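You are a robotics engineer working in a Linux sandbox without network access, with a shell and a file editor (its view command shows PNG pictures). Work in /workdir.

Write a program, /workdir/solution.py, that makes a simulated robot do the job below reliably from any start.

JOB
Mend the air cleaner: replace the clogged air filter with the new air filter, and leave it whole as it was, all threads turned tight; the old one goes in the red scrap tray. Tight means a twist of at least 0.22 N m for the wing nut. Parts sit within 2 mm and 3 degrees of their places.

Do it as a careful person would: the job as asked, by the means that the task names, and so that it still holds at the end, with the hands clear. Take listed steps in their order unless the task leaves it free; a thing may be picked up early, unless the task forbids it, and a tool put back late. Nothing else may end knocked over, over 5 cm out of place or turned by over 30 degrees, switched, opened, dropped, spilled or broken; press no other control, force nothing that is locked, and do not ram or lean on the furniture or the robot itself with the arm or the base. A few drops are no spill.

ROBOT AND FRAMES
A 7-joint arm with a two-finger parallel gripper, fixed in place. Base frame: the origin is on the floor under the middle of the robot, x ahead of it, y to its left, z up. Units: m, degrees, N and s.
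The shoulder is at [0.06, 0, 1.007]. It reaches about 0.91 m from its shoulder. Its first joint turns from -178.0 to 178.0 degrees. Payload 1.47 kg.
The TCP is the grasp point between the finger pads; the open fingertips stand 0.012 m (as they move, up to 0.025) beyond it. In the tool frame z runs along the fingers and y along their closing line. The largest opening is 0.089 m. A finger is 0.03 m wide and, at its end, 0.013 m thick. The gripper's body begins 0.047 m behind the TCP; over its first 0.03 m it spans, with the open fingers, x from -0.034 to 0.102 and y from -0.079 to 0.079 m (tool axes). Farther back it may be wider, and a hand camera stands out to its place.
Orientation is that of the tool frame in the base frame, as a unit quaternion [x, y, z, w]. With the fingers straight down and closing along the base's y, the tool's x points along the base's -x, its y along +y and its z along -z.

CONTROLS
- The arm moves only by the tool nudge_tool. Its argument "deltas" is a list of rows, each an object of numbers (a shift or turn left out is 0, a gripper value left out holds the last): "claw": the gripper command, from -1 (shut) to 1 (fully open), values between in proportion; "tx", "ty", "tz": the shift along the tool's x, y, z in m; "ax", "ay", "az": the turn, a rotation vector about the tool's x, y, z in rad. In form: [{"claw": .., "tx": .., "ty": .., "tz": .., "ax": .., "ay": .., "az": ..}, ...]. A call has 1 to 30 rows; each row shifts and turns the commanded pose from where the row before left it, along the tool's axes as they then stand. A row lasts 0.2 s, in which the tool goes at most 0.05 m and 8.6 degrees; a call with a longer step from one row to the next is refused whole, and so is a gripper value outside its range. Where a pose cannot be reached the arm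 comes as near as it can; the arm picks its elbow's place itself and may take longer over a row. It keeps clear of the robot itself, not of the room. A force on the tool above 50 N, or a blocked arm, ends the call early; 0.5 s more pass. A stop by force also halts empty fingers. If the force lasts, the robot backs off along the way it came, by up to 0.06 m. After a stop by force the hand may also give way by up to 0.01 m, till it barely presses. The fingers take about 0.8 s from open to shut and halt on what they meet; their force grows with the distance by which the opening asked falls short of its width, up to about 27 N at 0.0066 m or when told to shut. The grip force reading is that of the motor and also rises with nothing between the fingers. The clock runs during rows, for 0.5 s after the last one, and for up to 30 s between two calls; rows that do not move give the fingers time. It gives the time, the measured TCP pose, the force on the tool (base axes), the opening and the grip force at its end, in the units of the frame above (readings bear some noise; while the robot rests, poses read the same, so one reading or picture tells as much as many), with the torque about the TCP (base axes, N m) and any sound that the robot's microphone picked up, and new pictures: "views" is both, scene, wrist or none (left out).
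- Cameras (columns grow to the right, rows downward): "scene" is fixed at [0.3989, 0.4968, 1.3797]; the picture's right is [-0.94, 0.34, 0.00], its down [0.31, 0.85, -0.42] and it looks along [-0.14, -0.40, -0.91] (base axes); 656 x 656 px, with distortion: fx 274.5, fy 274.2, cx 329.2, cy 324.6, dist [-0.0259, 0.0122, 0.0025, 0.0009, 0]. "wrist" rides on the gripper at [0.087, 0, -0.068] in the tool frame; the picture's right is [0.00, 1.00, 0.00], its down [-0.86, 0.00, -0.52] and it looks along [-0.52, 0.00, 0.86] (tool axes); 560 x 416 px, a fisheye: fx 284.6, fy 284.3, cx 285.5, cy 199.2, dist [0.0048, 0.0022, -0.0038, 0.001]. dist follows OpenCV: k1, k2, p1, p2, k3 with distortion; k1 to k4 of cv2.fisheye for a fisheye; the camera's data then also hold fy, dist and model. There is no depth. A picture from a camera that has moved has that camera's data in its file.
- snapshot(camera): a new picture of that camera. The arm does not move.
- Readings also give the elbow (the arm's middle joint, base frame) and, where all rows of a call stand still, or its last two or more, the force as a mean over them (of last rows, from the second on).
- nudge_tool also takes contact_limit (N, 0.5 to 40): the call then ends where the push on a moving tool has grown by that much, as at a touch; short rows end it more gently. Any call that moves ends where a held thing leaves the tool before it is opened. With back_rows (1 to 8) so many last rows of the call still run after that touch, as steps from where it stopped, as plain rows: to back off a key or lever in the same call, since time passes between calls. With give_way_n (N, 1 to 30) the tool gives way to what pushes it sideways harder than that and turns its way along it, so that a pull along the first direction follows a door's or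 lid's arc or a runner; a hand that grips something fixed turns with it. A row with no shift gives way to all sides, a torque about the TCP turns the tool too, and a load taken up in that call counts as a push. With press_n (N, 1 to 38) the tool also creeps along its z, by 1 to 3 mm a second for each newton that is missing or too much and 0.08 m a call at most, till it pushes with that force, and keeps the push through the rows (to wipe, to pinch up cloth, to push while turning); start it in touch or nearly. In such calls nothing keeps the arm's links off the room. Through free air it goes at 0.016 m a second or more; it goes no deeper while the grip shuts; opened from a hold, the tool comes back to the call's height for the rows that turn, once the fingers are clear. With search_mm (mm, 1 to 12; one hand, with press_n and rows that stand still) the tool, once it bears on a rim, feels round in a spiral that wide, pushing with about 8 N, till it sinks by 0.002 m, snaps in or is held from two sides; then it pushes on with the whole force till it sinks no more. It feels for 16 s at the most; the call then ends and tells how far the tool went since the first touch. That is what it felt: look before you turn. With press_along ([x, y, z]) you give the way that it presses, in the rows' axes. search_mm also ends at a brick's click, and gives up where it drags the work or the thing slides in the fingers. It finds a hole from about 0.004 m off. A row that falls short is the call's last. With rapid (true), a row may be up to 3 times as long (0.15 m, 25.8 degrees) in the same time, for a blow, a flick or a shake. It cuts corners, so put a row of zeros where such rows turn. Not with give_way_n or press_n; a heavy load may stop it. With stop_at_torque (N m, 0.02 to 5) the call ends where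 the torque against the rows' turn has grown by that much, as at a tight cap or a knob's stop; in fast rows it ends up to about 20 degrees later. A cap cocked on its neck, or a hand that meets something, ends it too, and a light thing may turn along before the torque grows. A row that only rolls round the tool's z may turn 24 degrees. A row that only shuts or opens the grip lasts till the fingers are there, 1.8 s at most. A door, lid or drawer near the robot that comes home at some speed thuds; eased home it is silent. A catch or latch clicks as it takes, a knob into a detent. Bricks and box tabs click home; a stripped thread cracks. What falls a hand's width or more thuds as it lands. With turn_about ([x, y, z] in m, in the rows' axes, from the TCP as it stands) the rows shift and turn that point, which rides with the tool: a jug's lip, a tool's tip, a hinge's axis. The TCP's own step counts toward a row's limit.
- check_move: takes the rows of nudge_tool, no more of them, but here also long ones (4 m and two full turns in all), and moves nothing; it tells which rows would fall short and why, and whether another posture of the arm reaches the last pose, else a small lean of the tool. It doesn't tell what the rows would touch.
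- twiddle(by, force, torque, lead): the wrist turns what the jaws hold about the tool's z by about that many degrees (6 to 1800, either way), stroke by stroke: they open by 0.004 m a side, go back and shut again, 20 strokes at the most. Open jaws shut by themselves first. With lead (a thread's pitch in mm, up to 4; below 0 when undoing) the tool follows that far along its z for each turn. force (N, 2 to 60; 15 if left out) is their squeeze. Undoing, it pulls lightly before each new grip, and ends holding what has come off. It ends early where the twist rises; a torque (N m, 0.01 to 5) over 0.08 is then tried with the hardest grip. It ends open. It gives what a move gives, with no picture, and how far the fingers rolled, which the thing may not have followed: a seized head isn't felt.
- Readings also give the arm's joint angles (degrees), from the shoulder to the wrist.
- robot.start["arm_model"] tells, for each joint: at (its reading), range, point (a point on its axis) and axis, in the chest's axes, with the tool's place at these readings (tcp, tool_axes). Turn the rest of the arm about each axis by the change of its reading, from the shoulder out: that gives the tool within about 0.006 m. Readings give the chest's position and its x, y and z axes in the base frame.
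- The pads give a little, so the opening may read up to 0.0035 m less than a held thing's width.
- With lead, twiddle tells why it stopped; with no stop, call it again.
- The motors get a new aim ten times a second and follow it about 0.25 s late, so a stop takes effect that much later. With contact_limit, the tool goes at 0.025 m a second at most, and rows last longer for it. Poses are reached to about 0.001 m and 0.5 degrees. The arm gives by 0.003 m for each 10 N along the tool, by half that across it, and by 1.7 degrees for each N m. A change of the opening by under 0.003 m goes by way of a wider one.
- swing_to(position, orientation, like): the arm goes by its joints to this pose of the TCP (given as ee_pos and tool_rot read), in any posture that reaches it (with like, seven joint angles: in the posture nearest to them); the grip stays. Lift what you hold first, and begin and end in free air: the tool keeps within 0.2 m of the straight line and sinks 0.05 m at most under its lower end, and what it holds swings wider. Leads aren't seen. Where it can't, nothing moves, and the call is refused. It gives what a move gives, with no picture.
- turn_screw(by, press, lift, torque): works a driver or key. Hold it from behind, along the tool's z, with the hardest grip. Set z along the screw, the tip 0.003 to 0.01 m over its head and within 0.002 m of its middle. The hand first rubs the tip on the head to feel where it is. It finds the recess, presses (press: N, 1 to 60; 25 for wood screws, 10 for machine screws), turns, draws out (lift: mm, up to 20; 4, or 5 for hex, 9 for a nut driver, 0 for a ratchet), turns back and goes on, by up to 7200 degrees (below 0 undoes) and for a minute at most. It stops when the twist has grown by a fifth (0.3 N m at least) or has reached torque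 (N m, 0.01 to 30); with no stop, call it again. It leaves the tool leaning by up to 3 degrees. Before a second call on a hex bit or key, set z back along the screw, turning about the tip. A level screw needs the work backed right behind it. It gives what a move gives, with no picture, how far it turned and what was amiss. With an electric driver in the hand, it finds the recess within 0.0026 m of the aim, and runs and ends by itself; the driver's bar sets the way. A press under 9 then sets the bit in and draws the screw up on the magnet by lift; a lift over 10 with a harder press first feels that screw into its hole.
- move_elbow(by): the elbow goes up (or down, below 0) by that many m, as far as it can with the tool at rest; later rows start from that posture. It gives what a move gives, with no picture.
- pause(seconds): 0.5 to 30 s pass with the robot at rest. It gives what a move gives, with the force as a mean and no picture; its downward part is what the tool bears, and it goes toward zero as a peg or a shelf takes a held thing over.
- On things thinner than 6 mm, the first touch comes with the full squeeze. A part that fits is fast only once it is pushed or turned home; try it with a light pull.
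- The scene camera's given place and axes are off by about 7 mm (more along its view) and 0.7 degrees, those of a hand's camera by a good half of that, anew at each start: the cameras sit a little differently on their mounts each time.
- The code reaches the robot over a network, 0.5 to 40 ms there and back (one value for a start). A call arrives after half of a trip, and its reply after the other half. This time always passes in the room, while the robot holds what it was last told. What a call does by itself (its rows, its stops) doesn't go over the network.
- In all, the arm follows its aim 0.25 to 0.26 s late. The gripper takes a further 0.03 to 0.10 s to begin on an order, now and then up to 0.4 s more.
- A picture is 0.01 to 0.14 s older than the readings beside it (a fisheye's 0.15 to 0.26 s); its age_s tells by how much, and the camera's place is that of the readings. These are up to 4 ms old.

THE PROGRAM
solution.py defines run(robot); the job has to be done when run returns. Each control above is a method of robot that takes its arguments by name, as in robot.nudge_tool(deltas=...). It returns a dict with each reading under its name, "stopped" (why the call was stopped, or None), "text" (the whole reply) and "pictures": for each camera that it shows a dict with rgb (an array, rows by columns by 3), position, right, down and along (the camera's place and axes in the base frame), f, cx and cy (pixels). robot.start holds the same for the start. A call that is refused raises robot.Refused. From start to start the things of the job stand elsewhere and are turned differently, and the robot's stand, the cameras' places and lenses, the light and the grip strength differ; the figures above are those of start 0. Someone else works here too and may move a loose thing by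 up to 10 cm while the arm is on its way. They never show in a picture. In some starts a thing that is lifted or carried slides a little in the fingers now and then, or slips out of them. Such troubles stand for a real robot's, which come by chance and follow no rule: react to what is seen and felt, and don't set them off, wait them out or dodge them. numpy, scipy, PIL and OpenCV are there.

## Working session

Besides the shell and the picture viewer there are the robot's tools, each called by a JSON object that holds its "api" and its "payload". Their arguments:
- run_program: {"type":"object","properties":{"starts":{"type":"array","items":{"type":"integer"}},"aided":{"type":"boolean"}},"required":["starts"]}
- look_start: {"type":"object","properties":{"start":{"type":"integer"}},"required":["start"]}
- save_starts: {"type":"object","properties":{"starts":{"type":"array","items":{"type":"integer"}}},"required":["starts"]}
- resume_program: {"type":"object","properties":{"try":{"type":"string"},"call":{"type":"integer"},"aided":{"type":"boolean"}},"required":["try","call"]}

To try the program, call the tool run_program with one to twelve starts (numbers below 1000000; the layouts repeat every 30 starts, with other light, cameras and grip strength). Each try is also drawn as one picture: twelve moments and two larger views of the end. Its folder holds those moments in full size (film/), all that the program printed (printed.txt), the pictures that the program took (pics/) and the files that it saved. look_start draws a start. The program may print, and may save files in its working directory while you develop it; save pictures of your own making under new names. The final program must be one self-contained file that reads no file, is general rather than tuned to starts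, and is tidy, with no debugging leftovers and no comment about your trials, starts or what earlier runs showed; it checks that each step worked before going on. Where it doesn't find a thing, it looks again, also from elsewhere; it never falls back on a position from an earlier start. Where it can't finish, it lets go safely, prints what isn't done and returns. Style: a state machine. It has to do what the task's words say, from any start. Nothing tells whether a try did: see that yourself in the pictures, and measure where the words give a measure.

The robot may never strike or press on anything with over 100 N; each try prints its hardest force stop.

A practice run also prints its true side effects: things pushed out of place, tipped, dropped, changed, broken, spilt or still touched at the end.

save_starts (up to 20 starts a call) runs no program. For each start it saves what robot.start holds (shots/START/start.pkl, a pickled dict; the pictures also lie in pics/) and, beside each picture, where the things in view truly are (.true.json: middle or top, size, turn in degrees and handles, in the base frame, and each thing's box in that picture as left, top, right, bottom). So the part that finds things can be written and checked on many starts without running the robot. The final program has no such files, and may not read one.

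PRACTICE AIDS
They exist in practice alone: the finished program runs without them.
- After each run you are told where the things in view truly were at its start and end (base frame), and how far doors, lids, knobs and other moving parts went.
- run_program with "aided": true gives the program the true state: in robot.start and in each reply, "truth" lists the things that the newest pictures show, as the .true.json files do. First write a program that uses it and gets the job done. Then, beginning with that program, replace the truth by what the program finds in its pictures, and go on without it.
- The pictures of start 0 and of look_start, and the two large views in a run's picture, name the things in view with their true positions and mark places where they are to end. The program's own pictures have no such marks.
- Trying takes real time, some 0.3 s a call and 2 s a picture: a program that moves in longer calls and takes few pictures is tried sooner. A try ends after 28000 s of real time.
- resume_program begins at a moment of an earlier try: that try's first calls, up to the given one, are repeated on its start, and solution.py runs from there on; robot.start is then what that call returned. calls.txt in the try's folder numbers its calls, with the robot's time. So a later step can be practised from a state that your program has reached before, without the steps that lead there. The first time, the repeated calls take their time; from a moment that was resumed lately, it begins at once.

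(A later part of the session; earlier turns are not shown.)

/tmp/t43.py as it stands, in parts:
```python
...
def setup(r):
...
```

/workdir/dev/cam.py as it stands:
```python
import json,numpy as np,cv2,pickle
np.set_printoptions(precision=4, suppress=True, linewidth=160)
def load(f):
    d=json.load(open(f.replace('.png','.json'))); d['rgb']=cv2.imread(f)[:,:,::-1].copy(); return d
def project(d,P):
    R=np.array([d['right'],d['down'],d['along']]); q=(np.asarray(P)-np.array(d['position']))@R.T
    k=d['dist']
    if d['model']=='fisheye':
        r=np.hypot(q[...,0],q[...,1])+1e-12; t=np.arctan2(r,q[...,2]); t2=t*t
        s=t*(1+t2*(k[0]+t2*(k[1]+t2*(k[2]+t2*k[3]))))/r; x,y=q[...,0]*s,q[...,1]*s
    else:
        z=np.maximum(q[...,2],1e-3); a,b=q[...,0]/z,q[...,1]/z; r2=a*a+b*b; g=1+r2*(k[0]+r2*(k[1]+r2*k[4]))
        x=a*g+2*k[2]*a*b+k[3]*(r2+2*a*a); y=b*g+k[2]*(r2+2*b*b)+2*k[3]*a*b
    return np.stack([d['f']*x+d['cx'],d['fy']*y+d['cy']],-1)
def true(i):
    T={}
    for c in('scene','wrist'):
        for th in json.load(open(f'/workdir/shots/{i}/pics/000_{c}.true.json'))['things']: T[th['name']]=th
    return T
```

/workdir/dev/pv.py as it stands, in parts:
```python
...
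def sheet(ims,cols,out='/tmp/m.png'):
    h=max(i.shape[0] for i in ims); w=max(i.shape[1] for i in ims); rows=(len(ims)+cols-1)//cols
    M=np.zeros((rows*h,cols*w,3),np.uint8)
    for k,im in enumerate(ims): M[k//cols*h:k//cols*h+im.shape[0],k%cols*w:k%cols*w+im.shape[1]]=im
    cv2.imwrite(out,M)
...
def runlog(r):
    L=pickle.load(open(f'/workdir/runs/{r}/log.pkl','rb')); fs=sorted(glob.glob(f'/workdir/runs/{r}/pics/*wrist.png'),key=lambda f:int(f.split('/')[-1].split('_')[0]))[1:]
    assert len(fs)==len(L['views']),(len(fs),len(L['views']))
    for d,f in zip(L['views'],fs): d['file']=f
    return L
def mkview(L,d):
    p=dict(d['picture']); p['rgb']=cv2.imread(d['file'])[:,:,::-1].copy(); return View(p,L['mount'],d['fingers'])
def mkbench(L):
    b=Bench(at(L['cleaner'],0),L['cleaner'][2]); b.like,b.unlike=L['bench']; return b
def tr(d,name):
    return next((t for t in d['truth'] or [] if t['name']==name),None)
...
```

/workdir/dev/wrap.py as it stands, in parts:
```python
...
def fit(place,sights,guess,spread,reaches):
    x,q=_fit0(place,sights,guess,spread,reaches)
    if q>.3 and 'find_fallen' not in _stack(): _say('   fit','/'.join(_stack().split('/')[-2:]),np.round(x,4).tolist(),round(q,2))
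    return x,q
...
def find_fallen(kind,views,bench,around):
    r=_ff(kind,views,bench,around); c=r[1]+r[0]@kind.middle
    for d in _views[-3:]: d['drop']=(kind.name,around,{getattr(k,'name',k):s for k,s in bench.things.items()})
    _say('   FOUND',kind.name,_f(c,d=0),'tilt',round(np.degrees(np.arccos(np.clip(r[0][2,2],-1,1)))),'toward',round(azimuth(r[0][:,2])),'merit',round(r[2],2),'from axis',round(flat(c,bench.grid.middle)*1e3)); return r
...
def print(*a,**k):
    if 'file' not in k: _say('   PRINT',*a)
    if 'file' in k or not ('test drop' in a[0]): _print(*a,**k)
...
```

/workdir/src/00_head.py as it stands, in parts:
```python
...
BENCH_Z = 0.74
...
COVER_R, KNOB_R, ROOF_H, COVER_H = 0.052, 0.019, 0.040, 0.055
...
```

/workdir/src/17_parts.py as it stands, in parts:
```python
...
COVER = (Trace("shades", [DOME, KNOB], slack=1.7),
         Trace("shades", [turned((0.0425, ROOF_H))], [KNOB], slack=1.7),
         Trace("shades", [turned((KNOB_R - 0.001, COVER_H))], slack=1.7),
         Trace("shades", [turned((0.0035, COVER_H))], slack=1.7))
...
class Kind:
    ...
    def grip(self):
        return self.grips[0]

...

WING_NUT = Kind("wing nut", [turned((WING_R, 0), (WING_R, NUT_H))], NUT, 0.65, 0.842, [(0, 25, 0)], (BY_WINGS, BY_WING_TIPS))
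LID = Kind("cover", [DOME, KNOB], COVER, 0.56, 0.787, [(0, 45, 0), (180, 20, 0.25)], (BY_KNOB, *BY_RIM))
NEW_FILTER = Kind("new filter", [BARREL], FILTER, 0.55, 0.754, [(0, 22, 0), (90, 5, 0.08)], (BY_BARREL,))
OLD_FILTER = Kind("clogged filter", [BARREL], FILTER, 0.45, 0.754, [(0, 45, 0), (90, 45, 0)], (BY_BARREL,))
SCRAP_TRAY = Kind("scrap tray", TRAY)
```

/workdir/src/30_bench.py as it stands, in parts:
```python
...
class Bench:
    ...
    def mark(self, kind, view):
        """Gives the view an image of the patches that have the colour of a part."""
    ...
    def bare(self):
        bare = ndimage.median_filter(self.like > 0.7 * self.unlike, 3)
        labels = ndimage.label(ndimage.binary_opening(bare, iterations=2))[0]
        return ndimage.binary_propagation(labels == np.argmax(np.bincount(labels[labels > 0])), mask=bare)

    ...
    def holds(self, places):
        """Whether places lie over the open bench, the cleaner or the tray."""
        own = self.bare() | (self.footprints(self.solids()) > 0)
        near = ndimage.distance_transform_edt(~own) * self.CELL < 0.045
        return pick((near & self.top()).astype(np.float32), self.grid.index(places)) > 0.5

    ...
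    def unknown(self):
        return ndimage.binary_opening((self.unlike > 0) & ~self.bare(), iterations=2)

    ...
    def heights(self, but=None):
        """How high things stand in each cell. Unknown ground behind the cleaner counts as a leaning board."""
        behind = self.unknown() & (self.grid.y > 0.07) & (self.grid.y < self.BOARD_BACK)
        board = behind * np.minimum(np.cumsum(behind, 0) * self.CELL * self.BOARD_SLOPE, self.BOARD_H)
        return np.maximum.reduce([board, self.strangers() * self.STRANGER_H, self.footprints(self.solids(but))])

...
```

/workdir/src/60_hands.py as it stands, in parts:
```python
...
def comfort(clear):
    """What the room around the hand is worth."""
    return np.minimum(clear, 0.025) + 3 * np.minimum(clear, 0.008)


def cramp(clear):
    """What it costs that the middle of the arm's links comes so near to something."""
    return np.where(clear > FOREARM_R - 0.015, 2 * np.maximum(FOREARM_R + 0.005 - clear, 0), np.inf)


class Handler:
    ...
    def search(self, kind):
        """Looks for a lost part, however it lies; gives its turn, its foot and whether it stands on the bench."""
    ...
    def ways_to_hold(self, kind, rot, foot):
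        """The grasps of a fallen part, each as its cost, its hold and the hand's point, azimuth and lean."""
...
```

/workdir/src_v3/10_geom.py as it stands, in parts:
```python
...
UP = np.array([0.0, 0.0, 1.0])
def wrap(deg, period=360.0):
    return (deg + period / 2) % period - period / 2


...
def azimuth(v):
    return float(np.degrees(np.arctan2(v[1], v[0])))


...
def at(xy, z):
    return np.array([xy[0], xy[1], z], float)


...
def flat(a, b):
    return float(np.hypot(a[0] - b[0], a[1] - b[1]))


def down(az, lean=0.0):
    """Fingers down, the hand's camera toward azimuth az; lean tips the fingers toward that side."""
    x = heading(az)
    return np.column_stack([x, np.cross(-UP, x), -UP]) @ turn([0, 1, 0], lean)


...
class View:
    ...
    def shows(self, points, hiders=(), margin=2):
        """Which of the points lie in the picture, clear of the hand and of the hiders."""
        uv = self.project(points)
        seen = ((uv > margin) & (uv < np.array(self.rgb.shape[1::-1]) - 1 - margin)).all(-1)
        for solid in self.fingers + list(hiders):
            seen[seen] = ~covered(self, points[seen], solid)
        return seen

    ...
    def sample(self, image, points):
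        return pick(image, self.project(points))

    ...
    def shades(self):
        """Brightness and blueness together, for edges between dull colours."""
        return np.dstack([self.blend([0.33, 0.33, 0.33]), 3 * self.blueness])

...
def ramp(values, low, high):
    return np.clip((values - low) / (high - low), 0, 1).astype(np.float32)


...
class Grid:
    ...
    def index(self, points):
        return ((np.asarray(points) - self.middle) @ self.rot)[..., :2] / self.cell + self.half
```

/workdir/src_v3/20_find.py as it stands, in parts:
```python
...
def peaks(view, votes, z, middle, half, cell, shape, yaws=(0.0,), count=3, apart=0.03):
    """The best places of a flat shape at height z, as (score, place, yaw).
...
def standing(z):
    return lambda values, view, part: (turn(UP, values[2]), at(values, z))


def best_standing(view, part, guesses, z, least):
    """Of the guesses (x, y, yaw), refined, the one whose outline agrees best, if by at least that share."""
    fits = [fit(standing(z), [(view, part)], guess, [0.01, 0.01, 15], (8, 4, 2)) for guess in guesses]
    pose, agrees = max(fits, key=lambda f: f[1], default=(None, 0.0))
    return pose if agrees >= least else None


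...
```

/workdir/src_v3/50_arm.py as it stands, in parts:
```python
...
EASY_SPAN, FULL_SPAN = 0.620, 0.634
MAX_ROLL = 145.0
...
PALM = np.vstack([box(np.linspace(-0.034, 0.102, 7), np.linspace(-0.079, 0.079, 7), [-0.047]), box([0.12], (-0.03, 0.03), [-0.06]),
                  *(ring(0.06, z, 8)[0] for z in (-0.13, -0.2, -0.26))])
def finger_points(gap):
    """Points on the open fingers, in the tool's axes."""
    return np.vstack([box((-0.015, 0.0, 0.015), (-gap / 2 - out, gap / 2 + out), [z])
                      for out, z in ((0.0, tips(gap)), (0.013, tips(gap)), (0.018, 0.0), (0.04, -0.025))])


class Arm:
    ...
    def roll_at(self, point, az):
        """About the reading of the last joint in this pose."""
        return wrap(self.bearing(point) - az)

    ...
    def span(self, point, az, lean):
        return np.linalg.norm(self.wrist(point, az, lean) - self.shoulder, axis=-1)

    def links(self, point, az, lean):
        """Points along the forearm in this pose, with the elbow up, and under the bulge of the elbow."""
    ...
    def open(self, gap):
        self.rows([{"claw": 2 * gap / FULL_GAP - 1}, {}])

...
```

```bash
cd /workdir; cat dev/f.sh; cat /tmp/t43.py; cat /tmp/t29.py; cat /tmp/t47.py; grep -n "TRUE air cleaner cover" runs/036_start100/log.txt; dev/f.sh 036_start100 222 252 170
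```

```text
#!/bin/bash
awk -v a=$2 -v b=$3 '/^[0-9]+ t=/{n=$1} n>=a&&n<=b' runs/$1/log.txt | grep -E "^[0-9]|HELD|${5:-HELD}" | sed -E "s/ ff=[0-9.]+//; s/\{'views': 'wrist'\}//; s/'contact_limit'/cl/; s/stopped in //; s/t=[0-9.]+ //; s/ Tz=-?0\.0[0-9]?//; s/([0-9]+) [a-z_]+\//\1 /; s/; the commanded.*//; s/the force on the tool changed.*/touch/; s/ +/ /g" | cut -c1-${4:-170}
exec(open('/workdir/dev/pv.py').read()); exec(open('/workdir/src/50_arm.py').read()); exec(open('/workdir/src/60_hands.py').read())
def setup(r):
    L=pickle.load(open(f'{r}/log.pkl','rb')); b=mkbench(L)
    a=Arm.__new__(Arm); a.shoulder=np.array([0.06,0,1.007])
    h=Handler(a,at(L['cleaner'],0),b); T={}
    for d in L['views']:
        for t in d['truth'] or []: T.setdefault(t['name'],t)
    for k,n in((SCRAP_TRAY,'red scrap tray'),(NEW_FILTER,'new air filter')): h.note(k,np.array([*T[n]['centre'][:2],T[n]['yaw']]))
    b.put('cleaner',BASE+[BARREL+.014*UP],L['cleaner'])
    return h
if __name__=='__main__':
  for r in sys.argv[1:]:
    h=setup(r); out=[]
    for side in (0,1):
        g=BY_RIM[2*side]; ht,pad=g.meeting(128); h.hold=Hold(LID,g,pad-ht*down(0,128)[2],128,True)
        f,az,l=h.parking(LID); out.append((((f-h.axis)@h.bench.grid.rot)[:2].round(2).tolist(),int(wrap(az-h.bench.grid.rot[0,0]*0-azimuth(h.bench.grid.rot[:,0]))),int(l)))
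    print(r[-2:],((h.arm.shoulder-h.axis)@h.bench.grid.rot)[:2].round(2),out,flush=True)
exec(open('/workdir/dev/pv.py').read())
r=sys.argv[1]; L=runlog(r); ims=[]
for d in L['views']:
    if d['call'] in map(int,sys.argv[2:]): 
        im=cv2.imread(d['file']); cv2.putText(im,str(d['call']),(5,20),0,.6,(255,255,255),2); ims.append(im)
sheet(ims,3)
exec(open('/tmp/t43.py').read().split("if __name__")[0])
for r in sys.argv[1:]:
    h=setup(r); B=lambda p:tuple(int(x) for x in (((at(p,0)-h.axis)@h.bench.grid.rot)[:2]*100).round())
    h.hold=Hold(WING_NUT,BY_WINGS,np.array([0,0,.035]),0.0); f,az,l=h.parking(WING_NUT); h.note(WING_NUT,np.array([f[0],f[1],az])); h.hold=None
    g,az,l=h.parking(LID); way=h.axis+np.linspace(0,1,30)[:,None]*(g-h.axis)
    print(r[-2:],'F',B(h.places[NEW_FILTER]),'N',B(f),'C',B(g),l,round(np.linalg.norm((way-h.places[NEW_FILTER])[:,:2],axis=1).min()*1e3),end=' | ',flush=True)
5:   TRUE air cleaner cover [668 202 814] yaw 135.0 tilt 0
138:   TRUE air cleaner cover [668 202 815] yaw 135.0 tilt 0
195:   TRUE air cleaner cover [785 -9 768] yaw 136.0 tilt 0
299:   TRUE air cleaner cover [765 -79 768] yaw 136.0 tilt 0
391:   TRUE air cleaner cover [668 202 815] yaw 136.0 tilt 0
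563:   TRUE air cleaner cover [668 202 814] yaw 136.0 tilt 0
222 fit_part/pick/look 1 p=[785.5 -9.4 853.2] az=30.0 L=10.0 gap=74.1 F=[-0.0 -0.0 -0.5] q3=5 q7=-33 
223 fit_part/pick/locate/view_from/travel/rise/feel 6 {cl: 12.0} p=[785.5 -8.7 877.8] az=29.9 L=10.1 gap=74.1 F=[-1.1 -0.5 0.0] q3=5 q7=-33 
224 fit_part/pick/locate/view_from/travel/rise/go/go 5 p=[782.5 -8.0 939.6] az=30.0 L=10.1 gap=74.1 F=[-0.2 -0.0 0.4] q3=5 q7=-32 
225 fit_part/pick/locate/view_from/travel/go/go 5 p=[831.0 38.2 942.4] az=30.0 L=23.9 gap=74.1 F=[0.4 -0.3 -0.2] q3=9 q7=-33 
226 fit_part/pick/locate/view_from/travel/go 3 p=[833.1 39.8 938.7] az=30.0 L=23.9 gap=74.1 F=[0.0 -0.2 0.1] q3=8 q7=-33 
227 fit_part/pick/locate/view_from/look 1 p=[833.1 39.8 938.6] az=30.0 L=23.8 gap=74.1 F=[-0.1 -0.1 0.2] q3=8 q7=-33 
228 fit_part/pick/locate/view_from/travel/go/go 6 p=[751.9 118.9 939.2] az=30.1 L=6.1 gap=74.1 F=[-0.5 0.1 -0.3] q3=4 q7=-20 
229 fit_part/pick/locate/view_from/look 1 p=[751.9 118.9 939.4] az=30.1 L=6.2 gap=74.1 F=[0.0 0.0 0.2] q3=4 q7=-20 
230 fit_part/pick/locate/view_from/travel/go/go 10 p=[585.3 285.5 939.9] az=30.1 L=-0.2 gap=74.1 F=[-0.2 0.1 -0.1] q3=7 q7=1 
231 fit_part/pick/locate/view_from/travel/go 3 p=[582.3 286.4 939.4] az=30.0 L=-0.1 gap=74.1 F=[0.2 -0.0 0.0] q3=8 q7=1 
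232 fit_part/pick/locate/view_from/look 1 p=[582.3 286.4 939.4] az=30.0 L=-0.1 gap=74.1 F=[-0.1 -0.1 0.1] q3=8 q7=1 
233 fit_part/pick/locate/view_from/travel/go/go 7 p=[667.6 201.6 939.5] az=30.0 L=-0.1 gap=74.1 F=[0.2 -0.1 -0.1] q3=5 q7=-10 
234 fit_part/pick/locate/view_from/look 1 p=[667.5 201.7 939.6] az=30.0 L=-0.1 gap=74.1 F=[-0.0 0.1 -0.1] q3=5 q7=-10 
235 fit_part/pick/locate/view_from/travel/go/go 11 p=[851.5 20.3 943.7] az=30.1 L=30.2 gap=74.1 F=[0.6 -0.2 -0.1] q3=11 q7=-38 
236 fit_part/pick/locate/view_from/travel/go 3 p=[853.5 19.6 939.0] az=30.2 L=29.7 gap=74.1 F=[0.3 -0.3 -0.3] q3=10 q7=-37 
237 fit_part/pick/locate/view_from/look 1 p=[853.4 19.6 939.1] az=30.2 L=29.7 gap=74.1 F=[-0.2 0.1 0.0] q3=11 q7=-37 
238 fit_part/pick/locate/view_from/travel/go/go 21 p=[455.3 414.7 938.2] az=29.9 L=0.0 gap=74.1 F=[-0.3 -0.2 0.2] q3=15 q7=20 
239 fit_part/pick/locate/view_from/look 1 p=[455.4 414.6 938.3] az=29.9 L=0.1 gap=74.1 F=[0.1 -0.1 -0.2] q3=15 q7=20 
240 withdraw/open 2 p=[455.4 414.6 938.3] az=29.9 L=0.1 gap=88.9 F=[-0.2 0.2 0.1] q3=15 q7=20 
241 search/look_round/travel/go/go 13 p=[668.1 201.9 938.3] az=29.9 L=0.0 gap=88.9 F=[0.1 -0.2 -0.2] q3=7 q7=-9 
242 search/look_round/travel/go/go 17 p=[669.2 203.5 940.6] az=-71.6 L=30.1 gap=88.9 F=[-0.1 -0.1 -0.3] q3=-18 q7=102 
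243 search/look_round/travel/go/go 9 p=[765.3 36.0 967.4] az=-72.2 L=30.1 gap=88.9 F=[0.2 -0.0 -0.1] q3=-20 q7=84 
244 search/look_round/look 1 p=[765.2 36.1 967.3] az=-72.2 L=30.1 gap=88.9 F=[0.1 0.1 0.1] q3=-20 q7=84 
245 search/look_round/go/go 13 p=[831.1 37.9 963.5] az=2.4 L=22.1 gap=88.9 F=[-0.1 0.1 0.1] q3=6 q7=3 
246 search/look_round/look 1 p=[831.0 38.0 963.5] az=2.4 L=22.1 gap=88.9 F=[-0.4 -0.3 0.0] q3=6 q7=3 
247 search/look_round/go/go 13 p=[767.5 36.9 964.8] az=78.0 L=30.2 gap=88.9 F=[-0.0 0.2 0.2] q3=34 q7=-80 
248 search/look_round/look 1 p=[767.5 36.9 964.7] az=78.0 L=30.2 gap=88.9 F=[-0.1 0.3 0.3] q3=34 q7=-80 
249 search/look_round/travel/go/go 3 p=[767.3 12.1 964.5] az=76.2 L=29.8 gap=88.9 F=[0.1 0.0 -0.0] q3=33 q7=-80 
250 search/look_round/look 1 p=[767.3 12.3 964.7] az=76.2 L=29.8 gap=88.9 F=[-0.1 0.5 -0.1] q3=33 q7=-80 
251 search/look_round/go/go 13 p=[859.3 14.6 966.0] az=1.3 L=28.1 gap=88.9 F=[0.2 -0.2 -0.0] q3=4 q7=1 
252 search/look_round/look 1 p=[859.3 14.6 966.0] az=1.3 L=28.1 gap=88.9 F=[0.3 -0.1 -0.1] q3=4 q7=1 
```

```bash
cd /workdir; python3 /tmp/t29.py runs/036_start100 219 222 227 229 237 246; dev/f.sh 036_start100 215 223 170 "fit|TRUE"; dev/f.sh 036_start100 252 275 170 "fit|TRUE"
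```

```text
215 fit_part/insert/release/open 2 p=[667.9 202.5 819.5] az=14.9 L=10.9 gap=74.1 F=[0.1 0.1 0.1] q3=3 q7=6 
216 fit_part/insert/release/rise/feel 12 {cl: 12.0} p=[667.6 201.9 878.4] az=14.9 L=10.9 gap=74.1 F=[-0.4 0.7 0.1] q3=3 q7=6 
217 fit_part/insert/release/rise/go/go 5 p=[666.2 203.5 940.9] az=14.9 L=11.0 gap=74.1 F=[0.3 -0.0 0.0] q3=3 q7=5 
218 fit_part/pick/travel/go/go 11 p=[786.6 -10.8 939.1] az=30.0 L=10.0 gap=74.1 F=[0.3 0.2 0.5] q3=4 q7=-32 
219 fit_part/pick/travel/feel 5 {cl: 5.0} p=[783.2 -6.2 918.9] az=30.0 L=9.9 gap=74.1 F=[-0.4 0.4 -0.2] q3=5 q7=-32 
220 fit_part/pick/look 1 p=[783.4 -6.7 919.2] az=30.0 L=10.0 gap=74.1 F=[0.2 0.3 -0.1] q3=5 q7=-32 
 fit find_part/best_standing [0.785, -0.0084, -0.9179] 0.71
 fit find_part/best_standing [0.7105, 0.0631, 14.1633] 0.78
 fit find_part/best_standing [0.6132, 0.2168, 157.1335] 0.5
221 fit_part/pick/travel/feel 14 {cl: 5.0} p=[785.5 -9.5 853.0] az=30.0 L=10.0 gap=74.1 F=[-0.8 -0.8 -0.1] q3=5 q7=-33 
222 fit_part/pick/look 1 p=[785.5 -9.4 853.2] az=30.0 L=10.0 gap=74.1 F=[-0.0 -0.0 -0.5] q3=5 q7=-33 
 TRUE air cleaner cover [765 -79 768] yaw 136.0 tilt 0
223 fit_part/pick/locate/view_from/travel/rise/feel 6 {cl: 12.0} p=[785.5 -8.7 877.8] az=29.9 L=10.1 gap=74.1 F=[-1.1 -0.5 0.0] q3=5 q7=-33 
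252 search/look_round/look 1 p=[859.3 14.6 966.0] az=1.3 L=28.1 gap=88.9 F=[0.3 -0.1 -0.1] q3=4 q7=1 
253 search/look_round/go/go 13 p=[767.0 12.9 965.7] az=-74.1 L=30.2 gap=88.9 F=[-0.2 -0.0 -0.2] q3=-25 q7=83 
254 search/look_round/look 1 p=[767.1 13.0 965.7] az=-74.1 L=30.2 gap=88.9 F=[0.1 -0.1 0.2] q3=-25 q7=83 
 fit find_part/best_standing [0.7647, -0.0804, -1.4532] 0.73
 fit find_part/best_standing [0.7621, -0.0804, 1.3196] 0.72
 fit find_part/best_standing [0.7643, -0.0789, 3.5529] 0.63
255 fit_part/pick/travel/go/go 10 p=[666.8 201.2 938.8] az=-74.2 L=30.3 gap=88.9 F=[-0.1 0.1 0.3] q3=-24 q7=102 
256 fit_part/pick/travel/go/go 7 p=[670.5 203.3 940.9] az=-45.0 L=20.1 gap=88.9 F=[0.3 0.1 0.2] q3=-16 q7=74 
257 fit_part/pick/travel/go/go 12 p=[763.2 -81.1 936.0] az=-45.0 L=20.1 gap=88.9 F=[-0.0 -0.1 -0.0] q3=-17 q7=43 
258 fit_part/pick/travel/feel 4 {cl: 5.0} p=[765.9 -80.3 920.3] az=-45.1 L=19.6 gap=88.9 F=[-0.3 -0.6 0.0] q3=-17 q7=43 
259 fit_part/pick/look 1 p=[765.8 -80.5 921.0] az=-45.1 L=19.7 gap=88.9 F=[0.1 0.1 -0.2] q3=-17 q7=43 
 fit find_part/best_standing [0.7646, -0.079, 0.2576] 0.7
 fit find_part/best_standing [0.7078, 0.066, 7.0595] 0.6
260 fit_part/pick/travel/feel 14 {cl: 5.0} p=[765.8 -79.7 854.4] az=-45.1 L=19.6 gap=88.9 F=[-0.3 0.1 0.5] q3=-16 q7=45 
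261 fit_part/pick/look 1 p=[765.7 -79.8 854.5] az=-45.1 L=19.6 gap=88.9 F=[0.2 0.2 0.0] q3=-16 q7=45 
 fit find_part/best_standing [0.7646, -0.0786, -0.1727] 0.71
262 fit_part/pick/grasp/travel/go 3 p=[764.5 -78.1 849.2] az=-44.6 L=20.4 gap=88.9 F=[0.0 0.3 -0.0] q3=-17 q7=45 
263 fit_part/pick/grasp/open 2 p=[764.5 -78.1 849.2] az=-44.6 L=20.4 gap=60.1 F=[-0.0 0.0 0.0] q3=-17 q7=45 
264 fit_part/pick/grasp/settle/go 3 p=[764.8 -79.2 838.3] az=-45.1 L=20.1 gap=60.1 F=[-0.2 0.0 -0.2] q3=-16 q7=45 
265 fit_part/pick/grasp/feel 8 {cl: 3.0} p=[767.2 -79.1 809.3] az=-45.3 L=19.9 gap=60.1 F=[0.1 0.9 -0.3] q3=-16 q7=46 
266 fit_part/pick/grasp/settle/go 3 p=[764.1 -78.9 809.1] az=-44.8 L=19.8 gap=60.1 F=[-0.6 0.1 -0.2] q3=-16 q7=45 
267 fit_part/pick/grasp/settle 3 p=[764.4 -79.6 809.1] az=-44.8 L=19.8 gap=60.1 F=[0.2 -0.1 0.2] q3=-16 q7=45 
268 fit_part/pick/grasp/settle 3 p=[765.0 -78.5 809.0] az=-44.8 L=19.8 gap=60.1 F=[-0.2 0.2 0.0] q3=-16 q7=45 
269 fit_part/pick/grasp/shut 3 p=[765.0 -78.7 809.2] az=-44.8 L=19.8 gap=36.9 F=[-0.1 -0.2 0.1] q3=-16 q7=45 
270 fit_part/pick/grasp/look 1 p=[765.0 -78.7 809.2] az=-44.8 L=19.8 gap=36.9 F=[0.1 0.2 0.1] q3=-16 q7=45 
 fit grasp/sight_hold [-0.0226, -0.0, 0.0647, 19.0395] 0.77
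271 fit_part/pick/grasp/lift/rise/feel 6 {cl: 12.0} p=[764.9 -78.6 834.2] az=-44.8 L=19.8 gap=36.9 F=[-0.3 0.6 -1.0] q3=-16 q7=45 
272 fit_part/pick/grasp/lift/rise/go/go 6 p=[762.4 -77.7 938.8] az=-44.6 L=20.0 gap=36.9 F=[0.3 0.1 -0.6] q3=-17 q7=43 
273 fit_part/pick/grasp/lift/check_hold/look 1 p=[762.3 -77.8 938.7] az=-44.6 L=20.0 gap=36.9 F=[0.2 0.1 -1.0] q3=-17 q7=43 
 HELD air cleaner cover [-13.7 -0.3 39.4] yaw 136.0 tilt 0
 fit check_hold/sight_hold [-0.0227, -0.0003, 0.0644, 19.3733] 0.84
274 fit_part/insert/carry/travel/go/go 12 p=[668.8 196.9 941.1] az=-44.7 L=19.9 gap=36.9 F=[-0.1 0.3 -0.9] q3=-16 q7=73 
275 fit_part/insert/carry/travel/go 3 p=[668.2 203.7 940.7] az=-44.7 L=19.7 gap=36.9 F=[0.3 0.2 -0.5] q3=-15 q7=74 Traceback (most recent call last):
  File "/tmp/t29.py", line 2, in <module>
    r=sys.argv[1]; L=runlog(r); ims=[]
                     ~~~~~~^^^
  File "<string>", line 25, in runlog
FileNotFoundError: [Errno 2] No such file or directory: '/workdir/runs/runs/036_start100/log.pkl'
```

View /tmp/m.png

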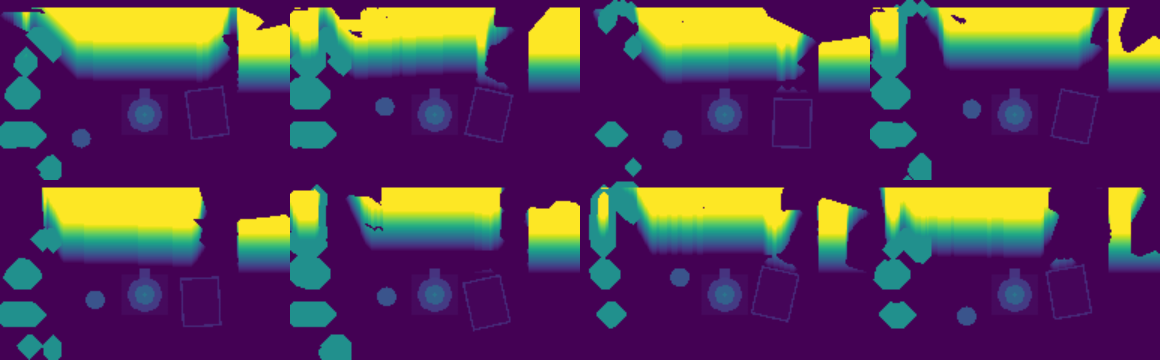

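```bash
cd /workdir; python3 /tmp/t29.py 036_start100 220 222 227 229 237 246
```

```text
(no output)
```

View /tmp/m.png

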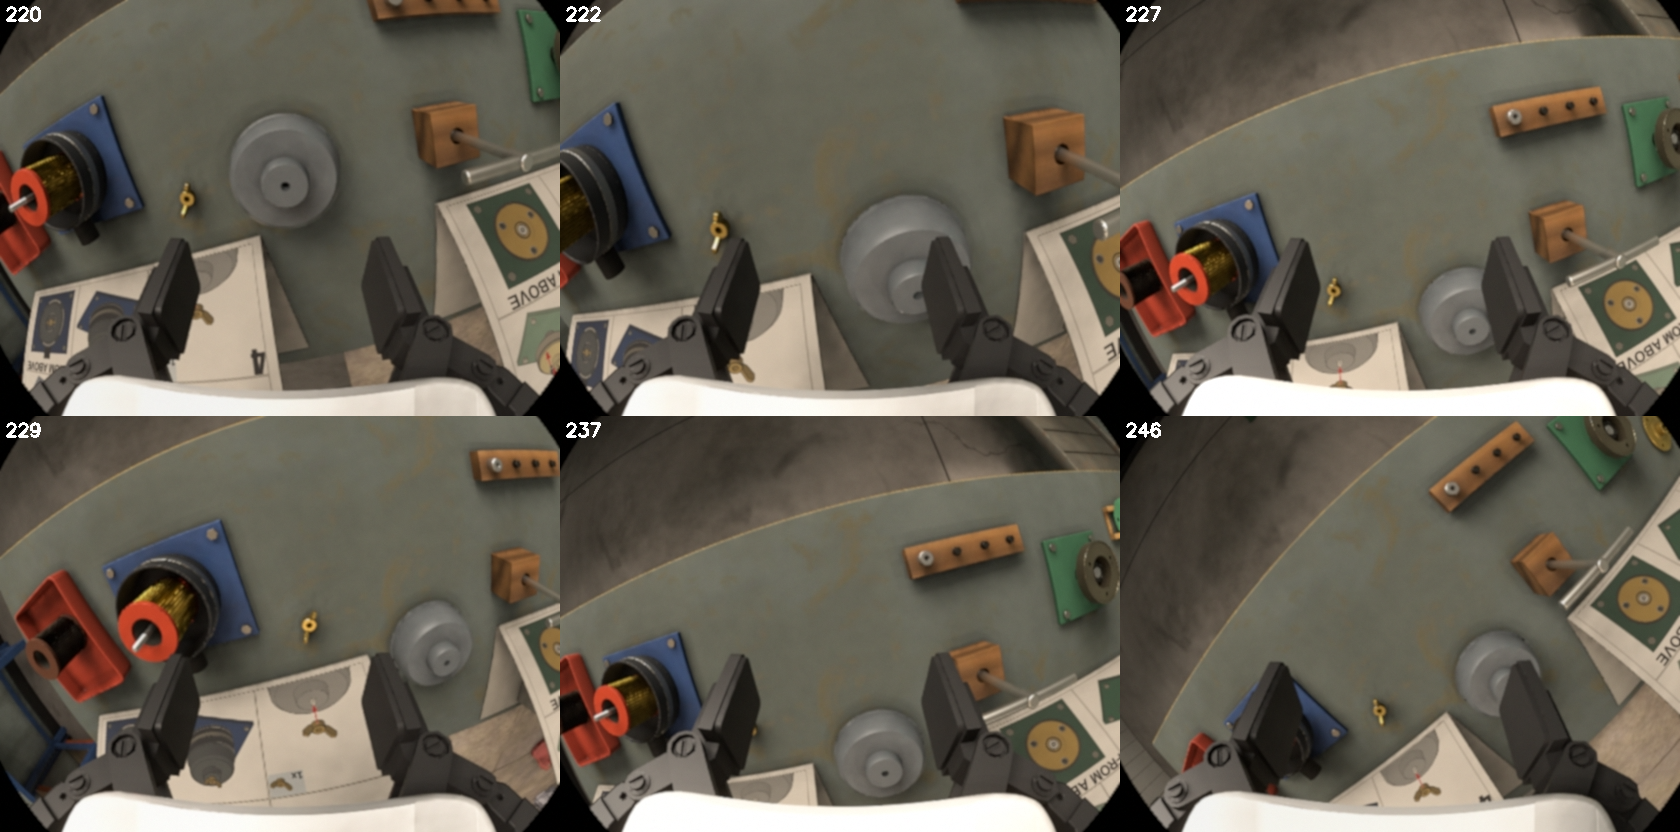

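```bash
cd /workdir; cat dev/pv.py; cat > /tmp/t48.py <<'E'
exec(open('/workdir/dev/pv.py').read())
L=runlog('036_start100'); b=mkbench(L)
for d in L['views']:
    if d['call'] in (220,222,227,229,234,237,246):
        v=mkview(d); c=np.array([.765,-.079,0]) if d['call']>220 else np.array([.785,-.009,0])
        sp=peaks(v,v.dark,BENCH_Z+COVER_H,c,.25,.0015,hole_shape,count=5)
        print(d['call'],[(round(s,2),round(flat(p,c)*1e3),bool(b.holds(p))) for s,p,_ in sp], fit(standing(BENCH_Z),[(v,COVER)],[c[0],c[1],0],[.01,.01,15],(8,4,2))[1], v.sample(v.shades[...,0].copy(),(c+[0,0,BENCH_Z+COVER_H])[None]))
E
python3 /tmp/t48.py
```

```text
import sys,glob,time; sys.path.insert(0,'/workdir/dev')
from cam import load,true
exec(''.join(open(f).read() for f in sorted(glob.glob('/workdir/src/[0-4]*.py'))))
np.set_printoptions(precision=4, suppress=True, linewidth=170)
STARTS=[31,32,33,36,37,42,43,47,49,52,55,58]
def pics(s): return sorted(glob.glob(f'/workdir/runs/010_start{s}/pics/*wrist.png'))[1:]
def draw(view,items,box=None,sc=3,pad=15):
    pts=[(view.project(p),c) for p,c in items if len(p)]
    if box is None:
        a=np.vstack([p for p,c in pts]); box=np.r_[np.maximum(a.min(0)-pad,0),a.max(0)+pad].astype(int)
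    x0,y0,x1,y1=box
    im=cv2.resize(view.rgb[y0:y1,x0:x1,::-1].astype(np.uint8),None,fx=sc,fy=sc,interpolation=cv2.INTER_CUBIC)
    for p,c in pts:
        for u in p: cv2.circle(im,tuple(np.round(((u-[x0,y0]+.5)*sc-.5)*16).astype(int).tolist()),14,c,-1,cv2.LINE_AA,4)
    return im
def sheet(ims,cols,out='/tmp/m.png'):
    h=max(i.shape[0] for i in ims); w=max(i.shape[1] for i in ims); rows=(len(ims)+cols-1)//cols
    M=np.zeros((rows*h,cols*w,3),np.uint8)
    for k,im in enumerate(ims): M[k//cols*h:k//cols*h+im.shape[0],k%cols*w:k%cols*w+im.shape[1]]=im
    cv2.imwrite(out,M)
import pickle
S11=[32,33,36,42,55,34,35,38,39,50,59]
def views11(s): return [View(p,None,f) for p,f,_ in pickle.load(open(f'/workdir/runs/011_start{s}/log.pkl','rb'))]
def runlog(r):
    L=pickle.load(open(f'/workdir/runs/{r}/log.pkl','rb')); fs=sorted(glob.glob(f'/workdir/runs/{r}/pics/*wrist.png'),key=lambda f:int(f.split('/')[-1].split('_')[0]))[1:]
    assert len(fs)==len(L['views']),(len(fs),len(L['views']))
    for d,f in zip(L['views'],fs): d['file']=f
    return L
def mkview(L,d):
    p=dict(d['picture']); p['rgb']=cv2.imread(d['file'])[:,:,::-1].copy(); return View(p,L['mount'],d['fingers'])
def mkbench(L):
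    b=Bench(at(L['cleaner'],0),L['cleaner'][2]); b.like,b.unlike=L['bench']; return b
def tr(d,name):
    return next((t for t in d['truth'] or [] if t['name']==name),None)
def overlay(v,part,rot,shift,**k): return draw(v,[(t.seen(v,rot,shift)[0],(0,0,255)) for t in part],**k)
def cases(name,runs=None):
    for r in runs or [f'016_start{s}' for s in (40,41,42,44,45,46,48,51)]:
        L=runlog(r); ds=[d for d in L['views'] if 'drop' in d]
        for k in range(0,len(ds),3):
            if ds[k]['drop'][0]!=name: continue
            t=next((tr(d,name) for d in ds[k:k+3][::-1] if tr(d,name)),None)
            if t and t['centre'][2]>0.7:
                b=mkbench(L); b.things={ {x.name:x for x in (WING_NUT,LID,NEW_FILTER,OLD_FILTER,SCRAP_TRAY)}.get(n,n):s for n,s in ds[k]['drop'][2].items()}
                yield r[-2:],[mkview(L,d) for d in ds[k:k+3]],b,ds[k]['drop'][1],tTraceback (most recent call last):
  File "/tmp/t48.py", line 5, in <module>
    v=mkview(d); c=np.array([.765,-.079,0]) if d['call']>220 else np.array([.785,-.009,0])
TypeError: mkview() missing 1 required positional argument: 'd'
```

```bash
cd /workdir; sed -i 's/mkview(d)/mkview(L,d)/' /tmp/t48.py; python3 /tmp/t48.py; cat > /tmp/t49.py <<'E'
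exec(open('/workdir/dev/pv.py').read())
ims=[]
for r in sys.argv[1:]:
    L=runlog(r); b=mkbench(L)
    im=np.dstack([b.bare()*255,b.holds(b.points)*160,b.unknown()*255]).astype(np.uint8)
    for d in L['views']:
        t=tr(d,'air cleaner cover')
        if t: cv2.circle(im,tuple(int(x) for x in b.grid.index(np.array(t['centre']))),1,(255,255,255),-1)
    ims.append(cv2.resize(im[::-1],None,fx=2,fy=2,interpolation=cv2.INTER_NEAREST))
sheet(ims,4)
E
python3 /tmp/t49.py 036_start100 036_start101 036_start102 036_start94
```

```text
220 [(0.91, 1, True), (0.61, 147, True), (0.52, 175, True), (0.51, 65, True), (0.49, 168, True)] 0.7117794486215538 [0.3102]
222 [(0.74, 134, True), (0.51, 227, True), (0.5, 129, True), (0.47, 120, True), (0.45, 178, True)] 0.7660377358490567 [0.6041]
227 [(0.96, 244, True), (0.94, 224, True), (0.5, 131, True), (0.47, 141, True), (0.38, 243, True)] 0.6333333333333333 [0.549]
229 [(0.92, 237, True), (0.91, 220, True), (0.62, 156, True), (0.5, 229, True), (0.47, 116, True)] 0.7543859649122807 [0.614]
234 [(0.5, 232, True), (0.41, 90, True), (0.4, 304, True), (0.4, 142, False), (0.34, 189, True)] 0.7226890756302521 [0.8253]
237 [(0.95, 225, True), (0.94, 243, True), (0.64, 142, True), (0.47, 217, False), (0.47, 242, True)] 0.5833333333333334 [0.525]
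246 [(0.98, 245, True), (0.96, 226, True), (0.52, 138, True), (0.46, 143, True), (0.46, 135, True)] 0.6566265060240963 [0.7052]
```

View /tmp/m.png

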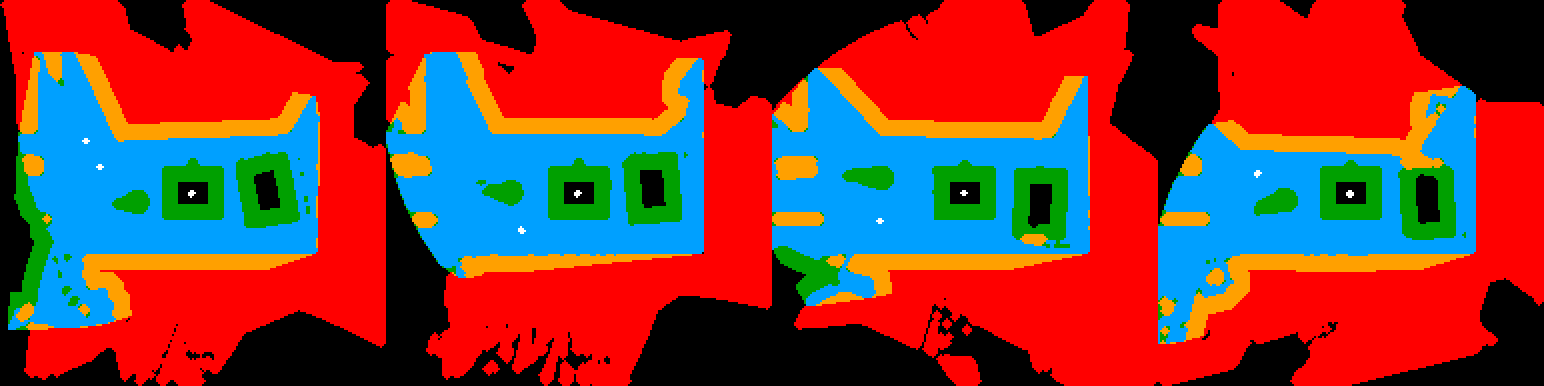

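```bash
cd /workdir; cat > /tmp/t50.py <<'E'
exec(open('/tmp/t43.py').read().split("if __name__")[0])
r=sys.argv[1]; h=setup(r); L=runlog(r); arm=h.arm
ds=[d for d in L['views'] if 'drop' in d and d['drop'][0]=='wing nut']
for k in range(0,len(ds),3):
    d=ds[k+2]; t=next((tr(x,'wing nut') for x in ds[k:k+3][::-1] if tr(x,'wing nut')),None)
    b=h.bench; b.things={ {x.name:x for x in (WING_NUT,LID,NEW_FILTER,OLD_FILTER,SCRAP_TRAY)}.get(n,n):s for n,s in d['drop'][2].items()}
    rot,foot,m=find_fallen(WING_NUT,[mkview(L,x) for x in ds[k:k+3]],b,d['drop'][1])
    room=b.room(b.heights(WING_NUT))
    def clear(p): return min(room(p).min(), p[...,2].min()-BENCH_Z)
    out=[]
    for cost,hold,tcp,az,lean in h.ways_to_hold(WING_NUT,rot,foot):
        if cost>0.072: continue
        hand=down(az,lean); path=tcp-np.array([0,.03,.065])[:,None,None]*hand[:,2]
        p,f,l=clear(path+PALM@hand.T),clear(path+finger_points(hold.grip.opening)@hand.T),clear(arm.links(tcp,az,lean))
        ok=abs(arm.roll_at(tcp,az))<=MAX_ROLL and arm.span(tcp,az,lean)<=FULL_SPAN
        out.append((round(float(comfort(p)+10*min(f,.003)-cost-cramp(l)-(0 if ok else 1)),3),round(cost,3),int(hold.lean),int(lean),'roll',int(arm.roll_at(tcp,az)),'span',int(arm.span(tcp,az,lean)*1e3),'palm',int(p*1e3),'fing',int(f*1e3),'link',int(l*1e3)))
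    print(d['call'],((foot-h.axis)@b.grid.rot)[:2].round(3),'tilt',int(np.degrees(np.arccos(rot[2,2]))),'toward(bench)',int(wrap(azimuth(rot[:,2])-azimuth(b.grid.rot[:,0]))),len(out))
    for o in sorted(out,reverse=True)[:2]: print('    ',*o)
print(((arm.shoulder-h.axis)@b.grid.rot)[:2].round(2))
E
python3 /tmp/t50.py 036_start101
```

```text
Traceback (most recent call last):
  File "/tmp/t50.py", line 2, in <module>
    r=sys.argv[1]; h=setup(r); L=runlog(r); arm=h.arm
                     ~~~~~^^^
  File "<string>", line 3, in setup
FileNotFoundError: [Errno 2] No such file or directory: '036_start101/log.pkl'
```

```bash
cd /workdir; sed -i "s#h=setup(r); L#h=setup('/workdir/runs/'+r); L#" /tmp/t50.py; python3 /tmp/t50.py 036_start101
```

```text
138 [ 0.084 -0.055] tilt 127 toward(bench) -40 3
     -inf 0.068 82 -45 roll -54 span 743 palm -31 fing -15 link -27
     -inf 0.067 77 -50 roll -54 span 758 palm -44 fing -16 link -22
144 [ 0.083 -0.053] tilt 121 toward(bench) -41 13
     -inf 0.071 86 -35 roll -53 span 714 palm -5 fing -12 link -31
     -inf 0.071 82 -40 roll -38 span 762 palm -18 fing -14 link -24
172 [-0.121  0.077] tilt 90 toward(bench) -179 51
     -0.073 0.057 85 -5 roll 44 span 564 palm -3 fing 0 link 77
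     -0.123 0.052 80 -10 roll 44 span 582 palm -7 fing -4 link 77
202 [-0.214  0.087] tilt 89 toward(bench) -120 51
     -0.086 0.056 85 -5 roll -20 span 619 palm -3 fing -1 link 59
     -0.158 0.056 85 -5 roll 9 span 621 palm -5 fing -7 link 58
230 [-0.179  0.084] tilt 89 toward(bench) -134 51
     -0.105 0.056 85 -5 roll -3 span 603 palm -3 fing -3 link 70
     -0.176 0.051 80 -10 roll -3 span 627 palm -7 fing -7 link 45
259 [-0.1   0.02] tilt 90 toward(bench) 135 51
     -0.189 0.058 85 -5 roll 93 span 570 palm -1 fing -12 link 77
     -0.212 0.046 70 -20 roll 92 span 572 palm -7 fing -13 link 60
286 [ 0.281 -0.045] tilt 89 toward(bench) -73 51
     -1.159 0.048 -35 55 roll 173 span 865 palm 11 fing -12 link 42
     -1.4 0.048 35 -55 roll -6 span 865 palm -51 fing -12 link 42
313 [ 0.273 -0.003] tilt 90 toward(bench) -38 51
     0.007 0.056 85 -5 roll -40 span 586 palm 38 fing 1 link 77
     0.004 0.059 85 -5 roll -55 span 580 palm 37 fing 1 link 77
332 [ 0.288 -0.037] tilt 90 toward(bench) 72 51
     -0.037 0.056 85 -5 roll -135 span 552 palm 1 fing 1 link 76
     -0.086 0.051 80 -10 roll -135 span 537 palm -7 fing 0 link 59
356 [0.265 0.019] tilt 89 toward(bench) 59 51
     -0.15 0.055 85 -5 roll -138 span 494 palm -17 fing -2 link 65
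     -0.162 0.058 85 -5 roll -123 span 501 palm -26 fing 0 link 65
384 [-0.084  0.062] tilt 90 toward(bench) 66 51
     -1.151 0.06 85 -5 roll 163 span 487 palm -20 fing 0 link 63
     -1.183 0.055 80 -10 roll 163 span 466 palm -27 fing 0 link 48
412 [-0.094 -0.005] tilt 90 toward(bench) -90 51
     -inf 0.068 -60 30 roll 173 span 761 palm 0 fing -8 link -35
     -inf 0.068 -60 30 roll 143 span 735 palm -17 fing -12 link -37
437 [0.3   0.078] tilt 90 toward(bench) -102 51
     0.008 0.054 85 -5 roll 24 span 519 palm 24 fing 1 link 77
     0.004 0.058 85 -5 roll 39 span 514 palm 23 fing 1 link 77
467 [0.279 0.019] tilt 0 toward(bench) -141 260
     0.079 0.0 0 0 roll 0 span 530 palm 37 fing 10 link 77
     0.078 0.001 5 5 roll 0 span 509 palm 33 fing 10 link 77
497 [-0.127  0.071] tilt 0 toward(bench) -75 264
     0.066 0.0 0 0 roll 1 span 543 palm 11 fing 10 link 77
     0.065 0.001 5 5 roll 1 span 522 palm 11 fing 10 link 77
680 [-0.284  0.059] tilt 70 toward(bench) 177 50
     -0.148 0.064 85 15 roll 52 span 614 palm -26 fing 5 link 50
     -0.167 0.057 80 10 roll 52 span 626 palm -30 fing 6 link 46
702 [-0.194  0.073] tilt 123 toward(bench) 3 12
     -0.345 0.072 84 -40 roll -109 span 533 palm -32 fing -14 link 55
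     -0.358 0.064 83 -40 roll -124 span 491 palm -29 fing -14 link 37
730 [-0.134  0.076] tilt 89 toward(bench) -67 51
     -0.088 0.057 85 -5 roll -35 span 576 palm -11 fing 1 link 77
     -0.105 0.052 80 -10 roll -35 span 596 palm -12 fing 0 link 77
760 [-0.224  0.064] tilt 90 toward(bench) 13 51
     0.006 0.057 85 -5 roll -122 span 573 palm 26 fing 1 link 72
     -0.013 0.052 80 -10 roll -121 span 561 palm 19 fing 0 link 71
[0.17 0.62]
```

```bash
cd /workdir; cat > /tmp/t51.py <<'E'
import re,glob,sys
w=lambda d:(d+180)%360-180
for f in sorted(glob.glob('/workdir/runs/0[1-3]*/log.txt')):
    az=None;st=None;last=None;out=[]
    for l in open(f):
        m=re.search(r' az=(-?[\d.]+)',l)
        if m: az=float(m[1])
        m=re.search(r'FOUND wing nut.*tilt (\d+) toward (-?\d+) merit ([\d.]+)',l)
        if m:
            last=(int(m[1]),int(m[2]))
            if st and 'rel' in st:
                if float(m[3])>.4: out.append(f"[t{st['t']} d{w(st['tw']-st['az']):.0f} ag{st['ag']} l{st['l']}>{st['l2']} gap{st['gap']} -> t{last[0]} d{w(last[1]-st['rel']):.0f}]")
                st=None
        m=re.search(r'RESCUE wing nut grip (\d) against (-?\d+) lean (-?\d+) gap ([\d.]+)',l)
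        if m and last: st=dict(t=last[0],tw=last[1],az=az,ag=m[2],l=m[3],gap=m[4])
        m=re.search(r'LETGO lean (-?\d+)',l)
        if m and st: st['rel']=az; st['l2']=m[1]
        if 'PRINT' in l: st=None
    if out: print(f.split('/')[3],' '.join(out))
E
python3 /tmp/t51.py; grep -l "RESCUE wing" runs/02[2-9]*/log.txt runs/03*/log.txt | wc -l; ls -d runs/02[2-5]* runs/036* | wc -l
```

```text
017_start40 [t96 d-30 ag96 l0>75 gap13.8 -> t133 d-63] [t133 d0 ag133 l0>75 gap38.0 -> t5 d71]
017_start44 [t2 d-5 ag2 l0>10 gap37.8 -> t1 d93]
018_start48 [t129 d-0 ag149 l20>75 gap38.0 -> t4 d-11]
022_start71 [t96 d60 ag0 l0>0 gap13.6 -> t95 d65] [t95 d15 ag96 l0>70 gap37.4 -> t10 d126]
023_start73 [t48 d-165 ag-5 l-5>0 gap8.8 -> t92 d92] [t92 d60 ag0 l0>0 gap13.7 -> t86 d64] [t86 d45 ag0 l0>0 gap10.9 -> t88 d55] [t88 d30 ag0 l0>0 gap11.2 -> t85 d55] [t85 d30 ag0 l0>0 gap8.3 -> t85 d44] [t89 d60 ag-5 l-5>0 gap11.2 -> t84 d54]
036_start101 [t122 d-45 ag-5 l-5>5 gap13.3 -> t90 d-59] [t90 d-30 ag5 l5>10 gap9.1 -> t90 d-45] [t90 d-30 ag10 l10>10 gap9.9 -> t90 d-45] [t90 d-30 ag10 l10>5 gap12.4 -> t90 d-59] [t90 d-45 ag10 l10>10 gap12.5 -> t90 d-59] [t90 d-30 ag5 l5>5 gap9.2 -> t90 d-39] [t90 d-150 ag0 l0>-5 gap8.9 -> t90 d-136] [t90 d-150 ag0 l0>0 gap15.8 -> t90 d-99] [t90 d60 ag30 l30>5 gap9.3 -> t90 d89] [t90 d75 ag5 l5>-10 gap12.8 -> t90 d63] [t90 d0 ag85 l-5>60 gap37.6 -> t0 d-141] [t0 d-62 ag0 l0>0 gap3.0 -> t0 d45] [t124 d150 ag-5 l-5>-5 gap14.3 -> t90 d113] [t90 d121 ag0 l0>0 gap13.2 -> t90 d118]
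3
49
```

```bash
cd /workdir; cat dev/ed.py; cat > /tmp/t52.py <<'E'
exec(open('/workdir/dev/pv.py').read())
import random; random.seed(1)
def disc_shape(x,y):
    r=np.hypot(x,y); return (1.0,r<0.04),(-0.7,abs(r-0.068)<0.008)
res=[]
for r in sorted(glob.glob('/workdir/runs/036*')+glob.glob('/workdir/runs/025*')):
    r=r.split('/')[-1]; L=runlog(r); b=mkbench(L); c=[]
    for d in L['views']:
        t=tr(d,'air cleaner cover')
        if t and abs(t['centre'][2]-.768)<.002 and t['tilt']<2 and d['gap']>0.0 and 'hold' not in d['where']: c.append((d,t))
    row=[]
    for d,t in random.sample(c,min(5,len(c))):
        v=mkview(L,d); p=at(t['centre'],BENCH_Z)
        if not v.shows(p[None]+COVER_H*UP)[0] or flat(p,v.origin)>.3: continue
        around=p+[.04,-.03,0]; o=[]
        b.things={}; b.mark(LID,v)
        for sp in (peaks(v,v.dark,BENCH_Z+COVER_H,around,.25,.0015,hole_shape,count=5),
                   peaks(v,ramp(-v.shades[...,0],-.88,-.6),BENCH_Z+COVER_H,around,.25,.0015,hole_shape,count=5),
                   peaks(v,v.marks,BENCH_Z+.025,around,.25,.003,disc_shape,count=2)):
            s=best_standing(v,COVER,[[q[0],q[1],y] for sc,q,y in sp if sc>.25 and b.holds(q)],BENCH_Z,LID.least)
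            o.append('-' if s is None else '+' if flat(s,p)<.004 else 'X')
        row.append(''.join(o)); res.append(o)
    print(r,*row,flush=True)
for k in range(3): print(k,{c:sum(o[k]==c for o in res) for c in '+-X'})
print(sum(o[0]=='+' or o[2]=='+' for o in res))
E
time python3 /tmp/t52.py
```

```text
def sub(f,a,b,n=1):
    f='/workdir/src/'+f if '/' not in f else f
    s=open(f).read(); assert a in s,(f,a); open(f,'w').write(s.replace(a,b,n))
def cut(f,a,b,new):
    f='/workdir/src/'+f if '/' not in f else f
    s=open(f).read(); i=s.index(a); j=s.index(b,i) if b else len(s); open(f,'w').write(s[:i]+new+s[j:])
025_start73 +++ +++
025_start74 ++- +++ +-- +++ +++
025_start84 +++ +++ +++ +++
025_start85 +++ ++-
025_start86 +++ XX- +++ +++ ++-
025_start87 +++ +++ +++ +++
025_start88 +++ ++X +++ +++
025_start89 +++ +++
025_start90 +++ +++ +++ ++- +++
025_start91 +++ +++
025_start92 ++X --- +++
025_start93
036_start100 -++ +++
036_start101 +++ ++- ++- ++-
036_start102 +++ +++ +++
036_start103 +++ ++- +++
036_start104 +++ +++
036_start105 ++- ++- +++
036_start94 +++ +-+
036_start95 ++- +++ +++ ++-
036_start96 +-- +++ ++- +++
036_start97 +++ +++ +++ +++
036_start98 +++ ++- +-+ ++-
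036_start99 +++ +++
0 {'+': 72, '-': 2, 'X': 1}
1 {'+': 69, '-': 5, 'X': 1}
2 {'+': 54, '-': 19, 'X': 2}
73
real	1m46.375s
user	1m55.147s
sys	0m3.637s
```

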